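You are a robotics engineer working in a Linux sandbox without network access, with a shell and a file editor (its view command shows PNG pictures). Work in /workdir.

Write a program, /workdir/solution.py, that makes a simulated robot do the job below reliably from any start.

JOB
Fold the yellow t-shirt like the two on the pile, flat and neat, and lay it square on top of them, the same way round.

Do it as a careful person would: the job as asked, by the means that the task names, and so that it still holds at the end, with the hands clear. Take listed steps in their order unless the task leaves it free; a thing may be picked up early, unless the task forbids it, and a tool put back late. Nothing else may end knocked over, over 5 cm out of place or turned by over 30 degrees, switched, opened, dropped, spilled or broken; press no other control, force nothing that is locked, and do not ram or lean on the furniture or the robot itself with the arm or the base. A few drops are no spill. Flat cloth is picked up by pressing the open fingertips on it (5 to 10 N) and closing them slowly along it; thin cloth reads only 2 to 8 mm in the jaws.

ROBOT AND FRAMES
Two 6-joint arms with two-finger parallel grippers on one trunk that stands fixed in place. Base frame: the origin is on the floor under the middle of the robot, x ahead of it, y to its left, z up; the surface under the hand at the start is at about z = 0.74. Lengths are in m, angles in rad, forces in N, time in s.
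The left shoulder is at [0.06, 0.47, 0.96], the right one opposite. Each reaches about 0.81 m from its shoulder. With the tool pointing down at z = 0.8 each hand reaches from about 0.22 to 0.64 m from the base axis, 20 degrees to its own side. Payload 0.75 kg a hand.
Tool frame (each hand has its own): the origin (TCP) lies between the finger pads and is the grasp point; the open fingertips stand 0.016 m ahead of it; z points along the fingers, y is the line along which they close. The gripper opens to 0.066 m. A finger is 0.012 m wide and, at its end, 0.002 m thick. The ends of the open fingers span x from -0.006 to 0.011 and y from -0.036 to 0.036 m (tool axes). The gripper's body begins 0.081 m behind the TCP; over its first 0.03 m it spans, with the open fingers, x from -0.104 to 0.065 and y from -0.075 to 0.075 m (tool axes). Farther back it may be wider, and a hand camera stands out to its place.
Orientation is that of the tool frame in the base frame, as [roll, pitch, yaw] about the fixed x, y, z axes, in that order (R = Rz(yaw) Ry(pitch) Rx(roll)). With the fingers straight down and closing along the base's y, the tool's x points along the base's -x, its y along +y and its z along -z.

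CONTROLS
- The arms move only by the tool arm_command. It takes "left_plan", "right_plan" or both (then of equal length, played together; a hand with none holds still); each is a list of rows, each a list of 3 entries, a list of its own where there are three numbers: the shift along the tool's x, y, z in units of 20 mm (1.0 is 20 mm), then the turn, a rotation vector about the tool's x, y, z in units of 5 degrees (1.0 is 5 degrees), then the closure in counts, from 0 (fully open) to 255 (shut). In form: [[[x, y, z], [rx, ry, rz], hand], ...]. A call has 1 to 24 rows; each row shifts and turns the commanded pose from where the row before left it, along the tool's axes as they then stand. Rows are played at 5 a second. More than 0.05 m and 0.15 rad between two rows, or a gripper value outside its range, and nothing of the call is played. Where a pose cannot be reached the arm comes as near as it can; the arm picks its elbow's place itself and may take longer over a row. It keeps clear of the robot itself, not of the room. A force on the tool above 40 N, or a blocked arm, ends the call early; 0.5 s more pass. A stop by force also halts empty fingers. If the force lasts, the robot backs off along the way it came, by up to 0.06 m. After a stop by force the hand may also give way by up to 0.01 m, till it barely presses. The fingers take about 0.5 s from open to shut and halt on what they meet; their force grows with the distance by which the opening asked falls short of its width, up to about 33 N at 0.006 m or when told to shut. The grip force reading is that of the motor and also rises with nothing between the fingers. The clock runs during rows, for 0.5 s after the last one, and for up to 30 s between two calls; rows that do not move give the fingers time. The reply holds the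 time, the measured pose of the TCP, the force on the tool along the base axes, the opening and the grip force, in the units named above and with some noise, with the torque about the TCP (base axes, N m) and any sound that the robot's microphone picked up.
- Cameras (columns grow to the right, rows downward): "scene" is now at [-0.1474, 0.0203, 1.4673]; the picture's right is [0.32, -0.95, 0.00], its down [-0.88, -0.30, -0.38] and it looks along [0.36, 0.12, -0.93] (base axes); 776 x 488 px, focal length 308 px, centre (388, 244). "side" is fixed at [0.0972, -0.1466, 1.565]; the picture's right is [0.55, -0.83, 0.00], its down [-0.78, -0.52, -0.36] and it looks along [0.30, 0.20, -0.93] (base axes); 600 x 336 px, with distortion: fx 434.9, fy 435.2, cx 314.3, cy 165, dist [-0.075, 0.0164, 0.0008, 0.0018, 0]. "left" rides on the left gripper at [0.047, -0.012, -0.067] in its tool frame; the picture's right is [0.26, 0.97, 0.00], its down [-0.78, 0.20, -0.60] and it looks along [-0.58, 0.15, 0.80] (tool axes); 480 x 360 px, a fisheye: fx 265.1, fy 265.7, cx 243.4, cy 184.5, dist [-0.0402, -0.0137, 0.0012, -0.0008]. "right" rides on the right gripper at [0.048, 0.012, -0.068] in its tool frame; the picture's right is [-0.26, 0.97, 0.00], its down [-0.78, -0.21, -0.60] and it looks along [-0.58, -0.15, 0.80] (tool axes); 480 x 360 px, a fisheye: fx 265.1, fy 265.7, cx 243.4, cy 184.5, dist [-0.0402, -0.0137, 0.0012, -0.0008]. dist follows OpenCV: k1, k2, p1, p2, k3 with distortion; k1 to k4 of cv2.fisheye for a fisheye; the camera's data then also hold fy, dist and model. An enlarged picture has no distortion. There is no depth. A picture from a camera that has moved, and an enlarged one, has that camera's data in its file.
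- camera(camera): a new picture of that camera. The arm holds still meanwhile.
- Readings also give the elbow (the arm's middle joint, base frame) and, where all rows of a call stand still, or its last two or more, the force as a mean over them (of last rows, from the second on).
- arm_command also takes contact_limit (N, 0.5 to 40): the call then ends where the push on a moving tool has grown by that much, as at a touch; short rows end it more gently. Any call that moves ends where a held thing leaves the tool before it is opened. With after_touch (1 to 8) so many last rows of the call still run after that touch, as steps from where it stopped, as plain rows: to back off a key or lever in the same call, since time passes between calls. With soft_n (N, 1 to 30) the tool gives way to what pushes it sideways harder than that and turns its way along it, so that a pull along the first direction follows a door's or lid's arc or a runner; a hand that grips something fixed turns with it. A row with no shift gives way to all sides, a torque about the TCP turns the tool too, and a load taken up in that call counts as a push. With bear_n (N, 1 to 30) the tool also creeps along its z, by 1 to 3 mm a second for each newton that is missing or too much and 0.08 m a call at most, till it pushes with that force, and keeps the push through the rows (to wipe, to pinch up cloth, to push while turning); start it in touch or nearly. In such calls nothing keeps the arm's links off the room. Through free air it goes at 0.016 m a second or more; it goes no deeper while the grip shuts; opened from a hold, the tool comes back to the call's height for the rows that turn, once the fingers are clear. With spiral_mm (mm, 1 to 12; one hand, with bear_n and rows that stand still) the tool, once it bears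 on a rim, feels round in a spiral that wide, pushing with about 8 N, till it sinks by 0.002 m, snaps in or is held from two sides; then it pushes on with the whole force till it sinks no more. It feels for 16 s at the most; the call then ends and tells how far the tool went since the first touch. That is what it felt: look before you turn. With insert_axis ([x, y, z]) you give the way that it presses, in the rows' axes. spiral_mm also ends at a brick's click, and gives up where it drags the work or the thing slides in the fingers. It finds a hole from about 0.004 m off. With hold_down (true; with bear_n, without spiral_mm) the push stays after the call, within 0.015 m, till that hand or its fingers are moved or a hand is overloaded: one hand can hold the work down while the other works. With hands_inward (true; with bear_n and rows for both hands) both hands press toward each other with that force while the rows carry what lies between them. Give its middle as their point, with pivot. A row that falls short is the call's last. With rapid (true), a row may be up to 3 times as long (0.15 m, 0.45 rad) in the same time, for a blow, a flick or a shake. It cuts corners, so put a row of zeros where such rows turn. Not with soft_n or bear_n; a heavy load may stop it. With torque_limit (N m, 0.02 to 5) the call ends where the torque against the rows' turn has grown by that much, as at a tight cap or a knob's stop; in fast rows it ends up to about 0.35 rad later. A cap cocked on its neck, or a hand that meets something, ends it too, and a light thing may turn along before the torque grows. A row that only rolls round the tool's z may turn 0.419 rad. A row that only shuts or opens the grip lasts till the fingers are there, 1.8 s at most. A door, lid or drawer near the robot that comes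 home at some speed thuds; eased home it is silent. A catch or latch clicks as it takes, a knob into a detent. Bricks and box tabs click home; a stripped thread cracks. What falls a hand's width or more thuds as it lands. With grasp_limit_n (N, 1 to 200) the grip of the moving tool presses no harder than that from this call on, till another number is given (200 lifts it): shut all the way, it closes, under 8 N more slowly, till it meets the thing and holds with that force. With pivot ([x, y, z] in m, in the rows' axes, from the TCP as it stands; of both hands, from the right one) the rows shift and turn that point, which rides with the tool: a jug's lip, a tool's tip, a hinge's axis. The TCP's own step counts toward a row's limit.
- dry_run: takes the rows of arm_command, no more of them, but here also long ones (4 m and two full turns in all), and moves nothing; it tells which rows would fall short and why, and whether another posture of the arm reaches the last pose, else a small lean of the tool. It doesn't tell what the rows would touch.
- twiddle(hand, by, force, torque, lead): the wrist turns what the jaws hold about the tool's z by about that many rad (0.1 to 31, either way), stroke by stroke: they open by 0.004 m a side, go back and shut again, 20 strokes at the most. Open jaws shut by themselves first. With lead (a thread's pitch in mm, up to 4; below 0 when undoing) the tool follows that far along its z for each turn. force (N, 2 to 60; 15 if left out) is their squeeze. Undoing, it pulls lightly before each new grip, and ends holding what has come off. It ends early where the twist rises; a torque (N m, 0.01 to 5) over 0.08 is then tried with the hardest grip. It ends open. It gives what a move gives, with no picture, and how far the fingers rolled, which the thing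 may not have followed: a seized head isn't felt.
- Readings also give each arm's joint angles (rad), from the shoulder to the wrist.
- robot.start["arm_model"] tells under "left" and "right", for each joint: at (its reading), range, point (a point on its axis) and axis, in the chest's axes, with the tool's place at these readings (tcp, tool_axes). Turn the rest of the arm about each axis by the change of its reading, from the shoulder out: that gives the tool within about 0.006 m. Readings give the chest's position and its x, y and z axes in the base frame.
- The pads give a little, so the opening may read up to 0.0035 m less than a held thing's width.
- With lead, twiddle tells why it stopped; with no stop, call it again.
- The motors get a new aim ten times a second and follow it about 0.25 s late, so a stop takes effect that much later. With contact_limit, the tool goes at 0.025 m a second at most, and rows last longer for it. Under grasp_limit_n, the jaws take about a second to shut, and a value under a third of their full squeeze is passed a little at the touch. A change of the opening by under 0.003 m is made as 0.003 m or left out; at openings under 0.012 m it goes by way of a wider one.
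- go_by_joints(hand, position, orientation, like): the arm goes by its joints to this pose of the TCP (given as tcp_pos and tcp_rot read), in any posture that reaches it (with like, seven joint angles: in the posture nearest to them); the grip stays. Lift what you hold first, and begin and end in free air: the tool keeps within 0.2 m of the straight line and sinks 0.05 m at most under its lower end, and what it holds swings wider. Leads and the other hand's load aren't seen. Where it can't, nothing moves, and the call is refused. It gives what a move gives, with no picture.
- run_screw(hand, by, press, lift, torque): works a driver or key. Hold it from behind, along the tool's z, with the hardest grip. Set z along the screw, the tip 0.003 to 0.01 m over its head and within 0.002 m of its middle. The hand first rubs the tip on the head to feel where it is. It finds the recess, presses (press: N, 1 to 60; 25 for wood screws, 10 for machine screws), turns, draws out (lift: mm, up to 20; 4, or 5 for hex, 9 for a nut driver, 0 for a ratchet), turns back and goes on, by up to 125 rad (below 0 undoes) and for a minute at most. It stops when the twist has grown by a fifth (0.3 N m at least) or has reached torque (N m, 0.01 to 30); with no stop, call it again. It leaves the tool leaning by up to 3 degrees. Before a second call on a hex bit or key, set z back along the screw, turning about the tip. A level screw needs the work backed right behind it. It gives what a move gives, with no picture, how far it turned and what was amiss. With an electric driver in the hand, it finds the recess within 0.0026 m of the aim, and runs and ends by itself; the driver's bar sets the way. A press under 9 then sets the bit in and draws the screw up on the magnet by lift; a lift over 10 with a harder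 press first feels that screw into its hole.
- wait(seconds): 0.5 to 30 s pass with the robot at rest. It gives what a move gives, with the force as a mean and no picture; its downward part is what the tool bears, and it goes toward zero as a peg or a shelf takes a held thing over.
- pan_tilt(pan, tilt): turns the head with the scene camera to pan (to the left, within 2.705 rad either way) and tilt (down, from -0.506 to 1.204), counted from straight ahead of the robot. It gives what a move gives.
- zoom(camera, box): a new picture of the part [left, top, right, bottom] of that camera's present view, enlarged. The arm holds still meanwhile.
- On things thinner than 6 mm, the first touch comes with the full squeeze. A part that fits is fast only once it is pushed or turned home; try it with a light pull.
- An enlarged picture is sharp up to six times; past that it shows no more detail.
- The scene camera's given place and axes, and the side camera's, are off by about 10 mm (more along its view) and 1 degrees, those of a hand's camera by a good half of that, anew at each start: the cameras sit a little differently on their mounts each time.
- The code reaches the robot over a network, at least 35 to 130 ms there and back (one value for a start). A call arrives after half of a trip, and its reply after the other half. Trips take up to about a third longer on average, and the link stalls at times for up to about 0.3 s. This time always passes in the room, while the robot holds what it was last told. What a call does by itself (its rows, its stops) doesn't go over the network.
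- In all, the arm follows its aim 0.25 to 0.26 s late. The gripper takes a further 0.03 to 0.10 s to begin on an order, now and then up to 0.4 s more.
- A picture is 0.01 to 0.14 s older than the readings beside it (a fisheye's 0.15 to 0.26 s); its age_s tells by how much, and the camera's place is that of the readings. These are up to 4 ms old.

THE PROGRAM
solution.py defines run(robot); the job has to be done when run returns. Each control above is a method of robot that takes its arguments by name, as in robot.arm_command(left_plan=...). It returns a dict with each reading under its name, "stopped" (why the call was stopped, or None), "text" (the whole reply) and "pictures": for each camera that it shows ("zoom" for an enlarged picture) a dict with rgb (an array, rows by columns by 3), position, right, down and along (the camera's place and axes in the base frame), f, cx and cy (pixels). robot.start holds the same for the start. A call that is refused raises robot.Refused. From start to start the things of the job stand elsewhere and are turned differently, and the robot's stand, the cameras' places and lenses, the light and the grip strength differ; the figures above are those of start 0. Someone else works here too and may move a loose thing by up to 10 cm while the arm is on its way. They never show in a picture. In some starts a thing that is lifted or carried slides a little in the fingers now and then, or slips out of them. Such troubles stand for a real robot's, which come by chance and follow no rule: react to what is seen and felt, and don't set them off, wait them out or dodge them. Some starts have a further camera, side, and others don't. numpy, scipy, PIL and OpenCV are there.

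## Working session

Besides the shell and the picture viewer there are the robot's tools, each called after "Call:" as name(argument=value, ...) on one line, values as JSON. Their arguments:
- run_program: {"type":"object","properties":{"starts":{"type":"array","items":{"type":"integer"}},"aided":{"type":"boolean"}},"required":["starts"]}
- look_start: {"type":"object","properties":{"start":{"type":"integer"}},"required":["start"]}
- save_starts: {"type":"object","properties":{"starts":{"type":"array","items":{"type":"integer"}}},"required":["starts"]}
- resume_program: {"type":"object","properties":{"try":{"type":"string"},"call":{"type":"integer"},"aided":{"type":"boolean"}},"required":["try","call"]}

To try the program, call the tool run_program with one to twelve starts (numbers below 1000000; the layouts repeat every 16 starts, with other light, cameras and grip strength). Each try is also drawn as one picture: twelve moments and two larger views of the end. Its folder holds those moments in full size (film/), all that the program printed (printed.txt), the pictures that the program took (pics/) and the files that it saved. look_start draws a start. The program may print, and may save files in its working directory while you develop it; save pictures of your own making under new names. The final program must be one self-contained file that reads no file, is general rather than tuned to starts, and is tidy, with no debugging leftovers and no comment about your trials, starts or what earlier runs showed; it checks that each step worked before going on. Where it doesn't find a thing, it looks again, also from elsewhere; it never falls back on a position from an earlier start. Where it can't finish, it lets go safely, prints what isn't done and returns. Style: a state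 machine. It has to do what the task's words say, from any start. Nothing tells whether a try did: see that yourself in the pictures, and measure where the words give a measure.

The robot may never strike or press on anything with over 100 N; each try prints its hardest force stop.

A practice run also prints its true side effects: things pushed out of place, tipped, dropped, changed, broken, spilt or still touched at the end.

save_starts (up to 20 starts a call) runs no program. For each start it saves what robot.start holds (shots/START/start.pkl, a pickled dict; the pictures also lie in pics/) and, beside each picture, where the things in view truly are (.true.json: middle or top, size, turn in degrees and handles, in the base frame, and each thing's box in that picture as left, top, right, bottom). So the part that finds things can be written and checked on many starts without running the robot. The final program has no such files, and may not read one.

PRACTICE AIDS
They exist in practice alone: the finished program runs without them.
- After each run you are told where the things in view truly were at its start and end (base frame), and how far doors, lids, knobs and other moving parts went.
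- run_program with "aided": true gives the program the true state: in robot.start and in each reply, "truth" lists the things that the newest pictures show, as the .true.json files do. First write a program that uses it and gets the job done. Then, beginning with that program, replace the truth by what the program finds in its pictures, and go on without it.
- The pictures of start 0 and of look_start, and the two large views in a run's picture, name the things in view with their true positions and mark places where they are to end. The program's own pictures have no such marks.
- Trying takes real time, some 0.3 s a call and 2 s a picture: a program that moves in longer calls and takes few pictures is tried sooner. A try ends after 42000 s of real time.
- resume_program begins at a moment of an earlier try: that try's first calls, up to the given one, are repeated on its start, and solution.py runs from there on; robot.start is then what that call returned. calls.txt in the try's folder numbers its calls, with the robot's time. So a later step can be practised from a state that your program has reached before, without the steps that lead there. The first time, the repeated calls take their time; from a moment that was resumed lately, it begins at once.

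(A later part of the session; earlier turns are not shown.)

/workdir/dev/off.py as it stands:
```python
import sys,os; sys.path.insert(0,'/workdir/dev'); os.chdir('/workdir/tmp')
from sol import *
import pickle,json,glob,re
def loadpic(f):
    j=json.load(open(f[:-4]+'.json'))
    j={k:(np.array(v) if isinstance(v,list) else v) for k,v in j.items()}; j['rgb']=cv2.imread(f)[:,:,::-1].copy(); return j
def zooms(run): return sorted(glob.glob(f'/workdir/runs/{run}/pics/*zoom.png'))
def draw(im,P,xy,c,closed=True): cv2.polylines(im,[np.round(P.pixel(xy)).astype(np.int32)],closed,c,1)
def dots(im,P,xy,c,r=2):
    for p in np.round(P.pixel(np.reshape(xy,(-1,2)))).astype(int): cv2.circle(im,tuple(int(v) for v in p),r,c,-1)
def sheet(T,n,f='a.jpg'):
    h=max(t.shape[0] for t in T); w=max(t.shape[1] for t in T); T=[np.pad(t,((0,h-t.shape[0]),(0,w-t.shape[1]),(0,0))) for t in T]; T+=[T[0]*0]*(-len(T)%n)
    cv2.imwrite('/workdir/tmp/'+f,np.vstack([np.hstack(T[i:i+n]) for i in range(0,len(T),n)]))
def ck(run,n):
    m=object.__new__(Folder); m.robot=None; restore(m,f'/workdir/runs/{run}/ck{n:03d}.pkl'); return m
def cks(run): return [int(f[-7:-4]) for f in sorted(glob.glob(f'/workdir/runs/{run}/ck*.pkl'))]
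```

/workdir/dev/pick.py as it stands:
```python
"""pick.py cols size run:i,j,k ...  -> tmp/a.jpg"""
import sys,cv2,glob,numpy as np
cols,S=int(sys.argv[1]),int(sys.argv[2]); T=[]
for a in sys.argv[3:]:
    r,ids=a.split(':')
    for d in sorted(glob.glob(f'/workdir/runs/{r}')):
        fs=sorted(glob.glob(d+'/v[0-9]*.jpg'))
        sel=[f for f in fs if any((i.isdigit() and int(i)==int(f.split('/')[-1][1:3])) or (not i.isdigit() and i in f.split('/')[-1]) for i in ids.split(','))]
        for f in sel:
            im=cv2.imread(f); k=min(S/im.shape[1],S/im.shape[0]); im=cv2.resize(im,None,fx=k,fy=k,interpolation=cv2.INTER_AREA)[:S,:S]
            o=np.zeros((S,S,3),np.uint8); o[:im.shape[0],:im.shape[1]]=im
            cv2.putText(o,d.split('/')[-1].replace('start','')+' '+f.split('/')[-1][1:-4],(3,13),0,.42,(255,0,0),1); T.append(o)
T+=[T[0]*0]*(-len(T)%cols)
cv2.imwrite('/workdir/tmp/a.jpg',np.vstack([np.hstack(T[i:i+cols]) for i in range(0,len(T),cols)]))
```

```bash
cd /workdir; ls runs | tail -30; grep -v "^  \. " runs/012_start9/log.txt | cut -c1-220; cat tmp/t7.py; python3 tmp/t7.py 2>&1 | tail -20; nproc
```

```text
005_start2
005_start3
005_start5
005_start7
005_start8
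006_start20
006_start36
006_start4
006_start52
006_start68
006_start84
009_start20
010_start11
010_start12
010_start14
010_start20
010_start5
010_start9
011_start11
011_start13
011_start20
011_start3
011_start5
011_start9
012_start11
012_start13
012_start20
012_start3
012_start5
012_start9
STATE survey call=0 t=0.0 real=0
   camera 4 [-0.016  0.01  -0.005  0.008 -0.004  0.004] {'left': array([0.002, 0.004]), 'right': array([-0.   , -0.005])} 0.004437756343346566
STATE assess call=8 t=7.9 real=22
   truth look [[0.293, -0.102, 0.742], [0.37, -0.151, 0.755], [0.445, -0.151, 0.752], [0.331, 0.025, 0.741]] [0.489, -0.091, 0.755] open 0.24 top 0.8
   hem 0.43 top 0.194 body 0.121 sleeves [ 0.007 -0.002] area 0.030 print False frame [0.3   0.227] [ 0.112 -0.994]
STATE open_heap call=12 t=10.9 real=33
   pinch left meet [0.327 0.018] place [0.327 0.018] cost 0.09 fingers [ 0.13  -0.266 -0.955] y [0.899 0.439 0.   ] right meet [ 0.449 -0.145] place [ 0.449 -0.145] cost 0.30 fingers [ 0.022  0.295 -0.955] y [-0.997  0.0
   spot [ 0.51 -0.01] [1. 0.]
STATE assess call=22 t=33.4 real=492
   truth look [[0.278, 0.147, 0.742], [0.271, -0.147, 0.746], [0.527, -0.225, 0.748], [0.515, 0.191, 0.741]] [0.529, -0.017, 0.742] open 0.79 top 0.776
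   hem 0.95 top 0.078 body 0.003 sleeves [0.222 0.212] area 0.098 print True frame [ 0.654 -0.01 ] [-1.    0.02]
STATE hang_by_hem call=26 t=36.0 real=504
   pinch left meet [0.288 0.128] place [0.272 0.125] cost 0.18 fingers [ 0.06  -0.289 -0.955] y [ 0.979  0.203 -0.   ] right meet [ 0.282 -0.132] place [ 0.266 -0.132] cost 0.17 fingers [ 0.006  0.295 -0.955] y [-1.    0
   spot [0.26 0.06] [ 0.996 -0.087] 0.26400000000000007
   print False
STATE assess call=34 t=51.9 real=685
   truth look [[0.632, 0.165, 0.755], [0.622, -0.108, 0.75], [0.33, -0.173, 0.746], [0.345, 0.255, 0.75]] [0.255, 0.038, 0.743] open 0.97 top 0.76
   hem 0.81 top 0.004 body 0.010 sleeves [0.219 0.221] area 0.114 print False frame [0.25  0.045] [ 0.999 -0.045]
STATE fold_side call=38 t=55.4 real=696
   pinch right meet [ 0.609 -0.1  ] place [ 0.612 -0.116] cost 0.28 fingers [ 0.472  0.086 -0.878] y [-0.179  0.984  0.   ]
   truth look [[0.639, 0.161, 0.755], [0.607, 0.012, 0.757], [0.353, -0.173, 0.746], [0.35, 0.253, 0.75]] [0.259, 0.034, 0.742] open 0.89 top 0.765
   pinch right meet [ 0.389 -0.141] place [ 0.39  -0.157] cost 0.31 fingers [ 0.389  0.008 -0.921] y [-0.022  1.     0.   ]
STATE check_side call=49 t=77.2 real=867
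   truth look [[0.639, 0.161, 0.755], [0.606, 0.013, 0.758], [0.374, 0.082, 0.766], [0.35, 0.253, 0.75]] [0.26, 0.033, 0.742] open 0.74 top 0.77
   edge 1 [132. 197. 227. 205. 192. 147. 146. 146. 145. 144. 144. 143.]
   edge -1 [64. 64. 69. 71. 75. 78. 79. 79. 82. 82. 76. 68.]
   top 0.003949874257343738
STATE fold_side call=52 t=80.6 real=878
   pinch left meet [0.625 0.149] place [0.629 0.164] cost 0.16 fingers [ 0.376 -0.102 -0.921] y [ 0.262  0.965 -0.   ]
   truth look [[0.61, 0.036, 0.756], [0.611, 0.017, 0.759], [0.381, 0.085, 0.763], [0.376, 0.249, 0.75]] [0.266, 0.038, 0.743] open 0.66 top 0.77
   pinch left meet [0.407 0.212] place [0.415 0.225] cost 0.09 fingers [ 0.251 -0.156 -0.955] y [0.528 0.849 0.   ]
STATE check_side call=63 t=102.2 real=1036
   truth look [[0.607, 0.033, 0.753], [0.611, 0.017, 0.759], [0.383, 0.062, 0.759], [0.351, 0.009, 0.757]] [0.267, 0.041, 0.742] open 0.51 top 0.786
   edge 1 [70. 72. 73. 76. 76. 79. 85. 86. 87. 88. 84. 75.]
   edge -1 [70. 71. 76. 79. 83. 86. 86. 86. 88. 87. 81. 72.]
   top 0.005737858828855021
STATE fold_half call=66 t=105.3 real=1044
   pinch left meet [0.628 0.028] place [0.638 0.04 ] cost 1.97 fingers [ 0.539 -0.473 -0.697] y [ 0.659  0.752 -0.   ]
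   TEXT ['time_s: 115.0', "left joints allow a turn about the tool's z of: [2.443, -3.665]", 'stopped in row 11 (left hand): the held thing left the tool; the commanded pose is now the measured one']
   FAILED stopped in row 11 (left hand): the held thing left the tool; the commanded pose is now the measured one
STATE recover call=70 t=115.0 real=1126
STATE assess call=70 t=115.0 real=1126
   truth look [[0.489, 0.038, 0.746], [0.517, -0.023, 0.748], [0.384, 0.063, 0.759], [0.351, 0.009, 0.757]] [0.267, 0.041, 0.742] open 0.41 top 0.785
   hem 0.77 top 0.219 body 0.098 sleeves [-1. -1.] area 0.049 print False frame [ 0.439 -0.265] [-0.05   0.999]
STATE hang_by_hem call=74 t=118.2 real=1135
   pinch left meet [0.55 0.11] place [0.553 0.125] cost 0.20 fingers [ 0.291 -0.052 -0.955] y [0.175 0.985 0.   ] right meet [0.29  0.097] place [0.283 0.111] cost 0.54 fingers [ 0.259  0.142 -0.955] y [-0.479  0.878  0.
   FAILED the right hand holds no cloth
STATE recover call=77 t=125.3 real=1183
STATE assess call=78 t=126.9 real=1207
   truth look [[0.488, 0.046, 0.746], [0.518, -0.018, 0.748], [0.384, 0.071, 0.759], [0.355, 0.012, 0.757]] [0.267, 0.048, 0.742] open 0.42 top 0.783
   hem 0.74 top 0.219 body 0.096 sleeves [-0.135  0.162] area 0.050 print False frame [ 0.432 -0.259] [-0.058  0.998]
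import sys; sys.path.insert(0,'/workdir/dev')
from off import *
for n in range(16):
    t=json.load(open(glob.glob(f'/workdir/shots/{n}/pics/*scene.true.json')[0]))
    t=t if isinstance(t,list) else t.get('things',t)
    b=[x for x in t if 'blue' in x['name']][0]; y=[x for x in t if 'yellow' in x['name']][0]
    c=np.array(b['centre'][:2]); a=np.radians([v for k,v in b.items() if 'yaw' in k][0]+90); f=Frame(c,-heading(a))
    out=[]
    for u in(.06,.045):
        out+=[best_margin('left',f.world([-u,v]),h) for v,h in((.085,.06),(.02,.13),(-.03,.18),(-.09,.23))]
    near=''
    if os.path.exists(f'../runs/005_start{n}/data.pkl'):
        D=pickle.load(open(f'../runs/005_start{n}/data.pkl','rb')); T=find_table(Plan(View(D['wide']),[.5,0],.65,.004,0)); xs=np.arange(.1,.6,.005)
        near=[round(xs[np.argmax(depth_in(T,np.column_stack([xs,xs*0+yy]))>0)],2) for yy in(.2,0,-.2)]; ys=np.arange(0,.8,.005); near.append(round(ys[np.argmax(depth_in(T,np.column_stack([ys*0+.45,ys]))<0)],2))
    print(n,c,round(np.degrees(a)),np.round(out,3),'heap',y['centre'][:2],[float(x) for x in near])
0 [ 0.355 -0.246] -7 [0.088 0.08  0.06  0.026 0.074 0.067 0.048 0.014] heap [0.369, -0.062] [0.21, 0.2, 0.2, 0.35]
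1 [ 0.505 -0.319] 16 [-0.061 -0.051 -0.056 -0.075 -0.076 -0.065 -0.071 -0.089] heap [0.421, -0.038] [0.27, 0.26, 0.26, 0.32]
2 [ 0.538 -0.18 ] 16 [ 0.046  0.049  0.037  0.011  0.032  0.035  0.023 -0.002] heap [0.468, 0.116] [0.31, 0.31, 0.31, 0.48]
3 [ 0.345 -0.295] 10 [0.024 0.038 0.035 0.02  0.009 0.024 0.021 0.005] heap [0.335, 0.007] [0.22, 0.22, 0.22, 0.35]
4 [ 0.399 -0.245] -2 [0.069 0.063 0.045 0.013 0.055 0.05  0.033 0.001] heap [0.391, -0.001] []
5 [ 0.397 -0.277] -2 [ 0.04   0.035  0.018 -0.013  0.026  0.022  0.005 -0.025] heap [0.442, 0.005] [0.22, 0.22, 0.22, 0.35]
6 [ 0.403 -0.187] -13 [0.129 0.109 0.081 0.038 0.117 0.098 0.071 0.028] heap [0.414, 0.078] []
7 [ 0.415 -0.45 ] -6 [-0.125 -0.131 -0.149 -0.18  -0.139 -0.145 -0.162 -0.192] heap [0.396, -0.179] [0.27, 0.25, 0.26, 0.22]
8 [ 0.418 -0.145] -18 [0.161 0.135 0.102 0.054 0.151 0.125 0.093 0.045] heap [0.36, 0.118] [0.22, 0.22, 0.22, 0.46]
9 [ 0.375 -0.293] 11 [ 0.017  0.03   0.026  0.009  0.002  0.015  0.011 -0.005] heap [0.379, -0.071] []
10 [ 0.356 -0.332] -40 [ 0.018 -0.017 -0.055 -0.109  0.011 -0.023 -0.061 -0.115] heap [0.506, -0.108] [0.58, 0.38, 0.23, 0.08]
11 [ 0.34  -0.284] -14 [ 0.062  0.049  0.025 -0.013  0.049  0.036  0.014 -0.024] heap [0.419, 0.001] [0.21, 0.21, 0.21, 0.38]
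12 [ 0.447 -0.284] 7 [ 0.006  0.008 -0.004 -0.029 -0.009 -0.006 -0.018 -0.042] heap [0.398, 0.009] []
13 [ 0.348 -0.272] 18 [0.034 0.057 0.061 0.053 0.019 0.042 0.046 0.038] heap [0.327, 0.021] [0.22, 0.22, 0.22, 0.37]
14 [ 0.449 -0.237] 7 [ 0.048  0.048  0.035  0.008  0.034  0.035  0.022 -0.005] heap [0.432, -0.044] [0.23, 0.23, 0.23, 0.36]
15 [ 0.439 -0.136] 6 [0.144 0.14  0.123 0.091 0.13  0.127 0.11  0.079] heap [0.399, 0.097] [0.22, 0.22, 0.22, 0.44]
2
```

```bash
cd /workdir; python3 dev/pick.py 4 380 012_start9:0,1,2,3,4,5,6,7; cp tmp/a.jpg tmp/b.jpg; ls runs/012_start9 runs/012_start9/film; cat runs/012_start9/calls.txt | sed -n '36,70p' | cut -c1-150
```

```text
runs/012_start9:
calls.txt
ck000.pkl
ck008.pkl
ck012.pkl
ck022.pkl
ck026.pkl
ck034.pkl
ck038.pkl
ck049.pkl
ck052.pkl
ck063.pkl
ck066.pkl
ck070.pkl
ck074.pkl
ck077.pkl
ck078.pkl
film
film.png
log.txt
mont0.jpg
pics
printed.txt
solution.py
v00_assess.jpg
v01_assess.jpg
v02_hang.jpg
v03_assess.jpg
v04_fold_side.jpg
v05_check_side.jpg
v06_fold_side.jpg
v07_check_side.jpg
v08_assess.jpg
v09_assess.jpg

runs/012_start9/film:
00_0s.png
01_11s.png
02_28s.png
03_33s.png
04_46s.png
05_59s.png
06_71s.png
07_84s.png
08_96s.png
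09_102s.png
10_118s.png
11_131s.png
36 55.5 s zoom
37 55.6 s zoom
38 55.7 s zoom
39 59.2 s arm_command
40 59.2 s zoom
41 61.8 s arm_command
42 64.6 s arm_command
43 68.3 s arm_command
44 68.3 s zoom
45 68.4 s zoom
46 71.3 s arm_command
47 71.3 s zoom
48 73.9 s arm_command
49 77.2 s arm_command
50 80.6 s arm_command
51 80.7 s zoom
52 80.8 s zoom
53 84.2 s arm_command
54 84.3 s zoom
55 87.2 s arm_command
56 90.0 s arm_command
57 93.5 s arm_command
58 93.6 s zoom
59 93.7 s zoom
60 96.3 s arm_command
61 96.4 s zoom
62 99.0 s arm_command
63 102.2 s arm_command
64 105.3 s arm_command
65 105.4 s zoom
66 105.5 s zoom
67 109.3 s arm_command
68 109.4 s zoom
69 112.0 s arm_command
70 115.0 s arm_command
```

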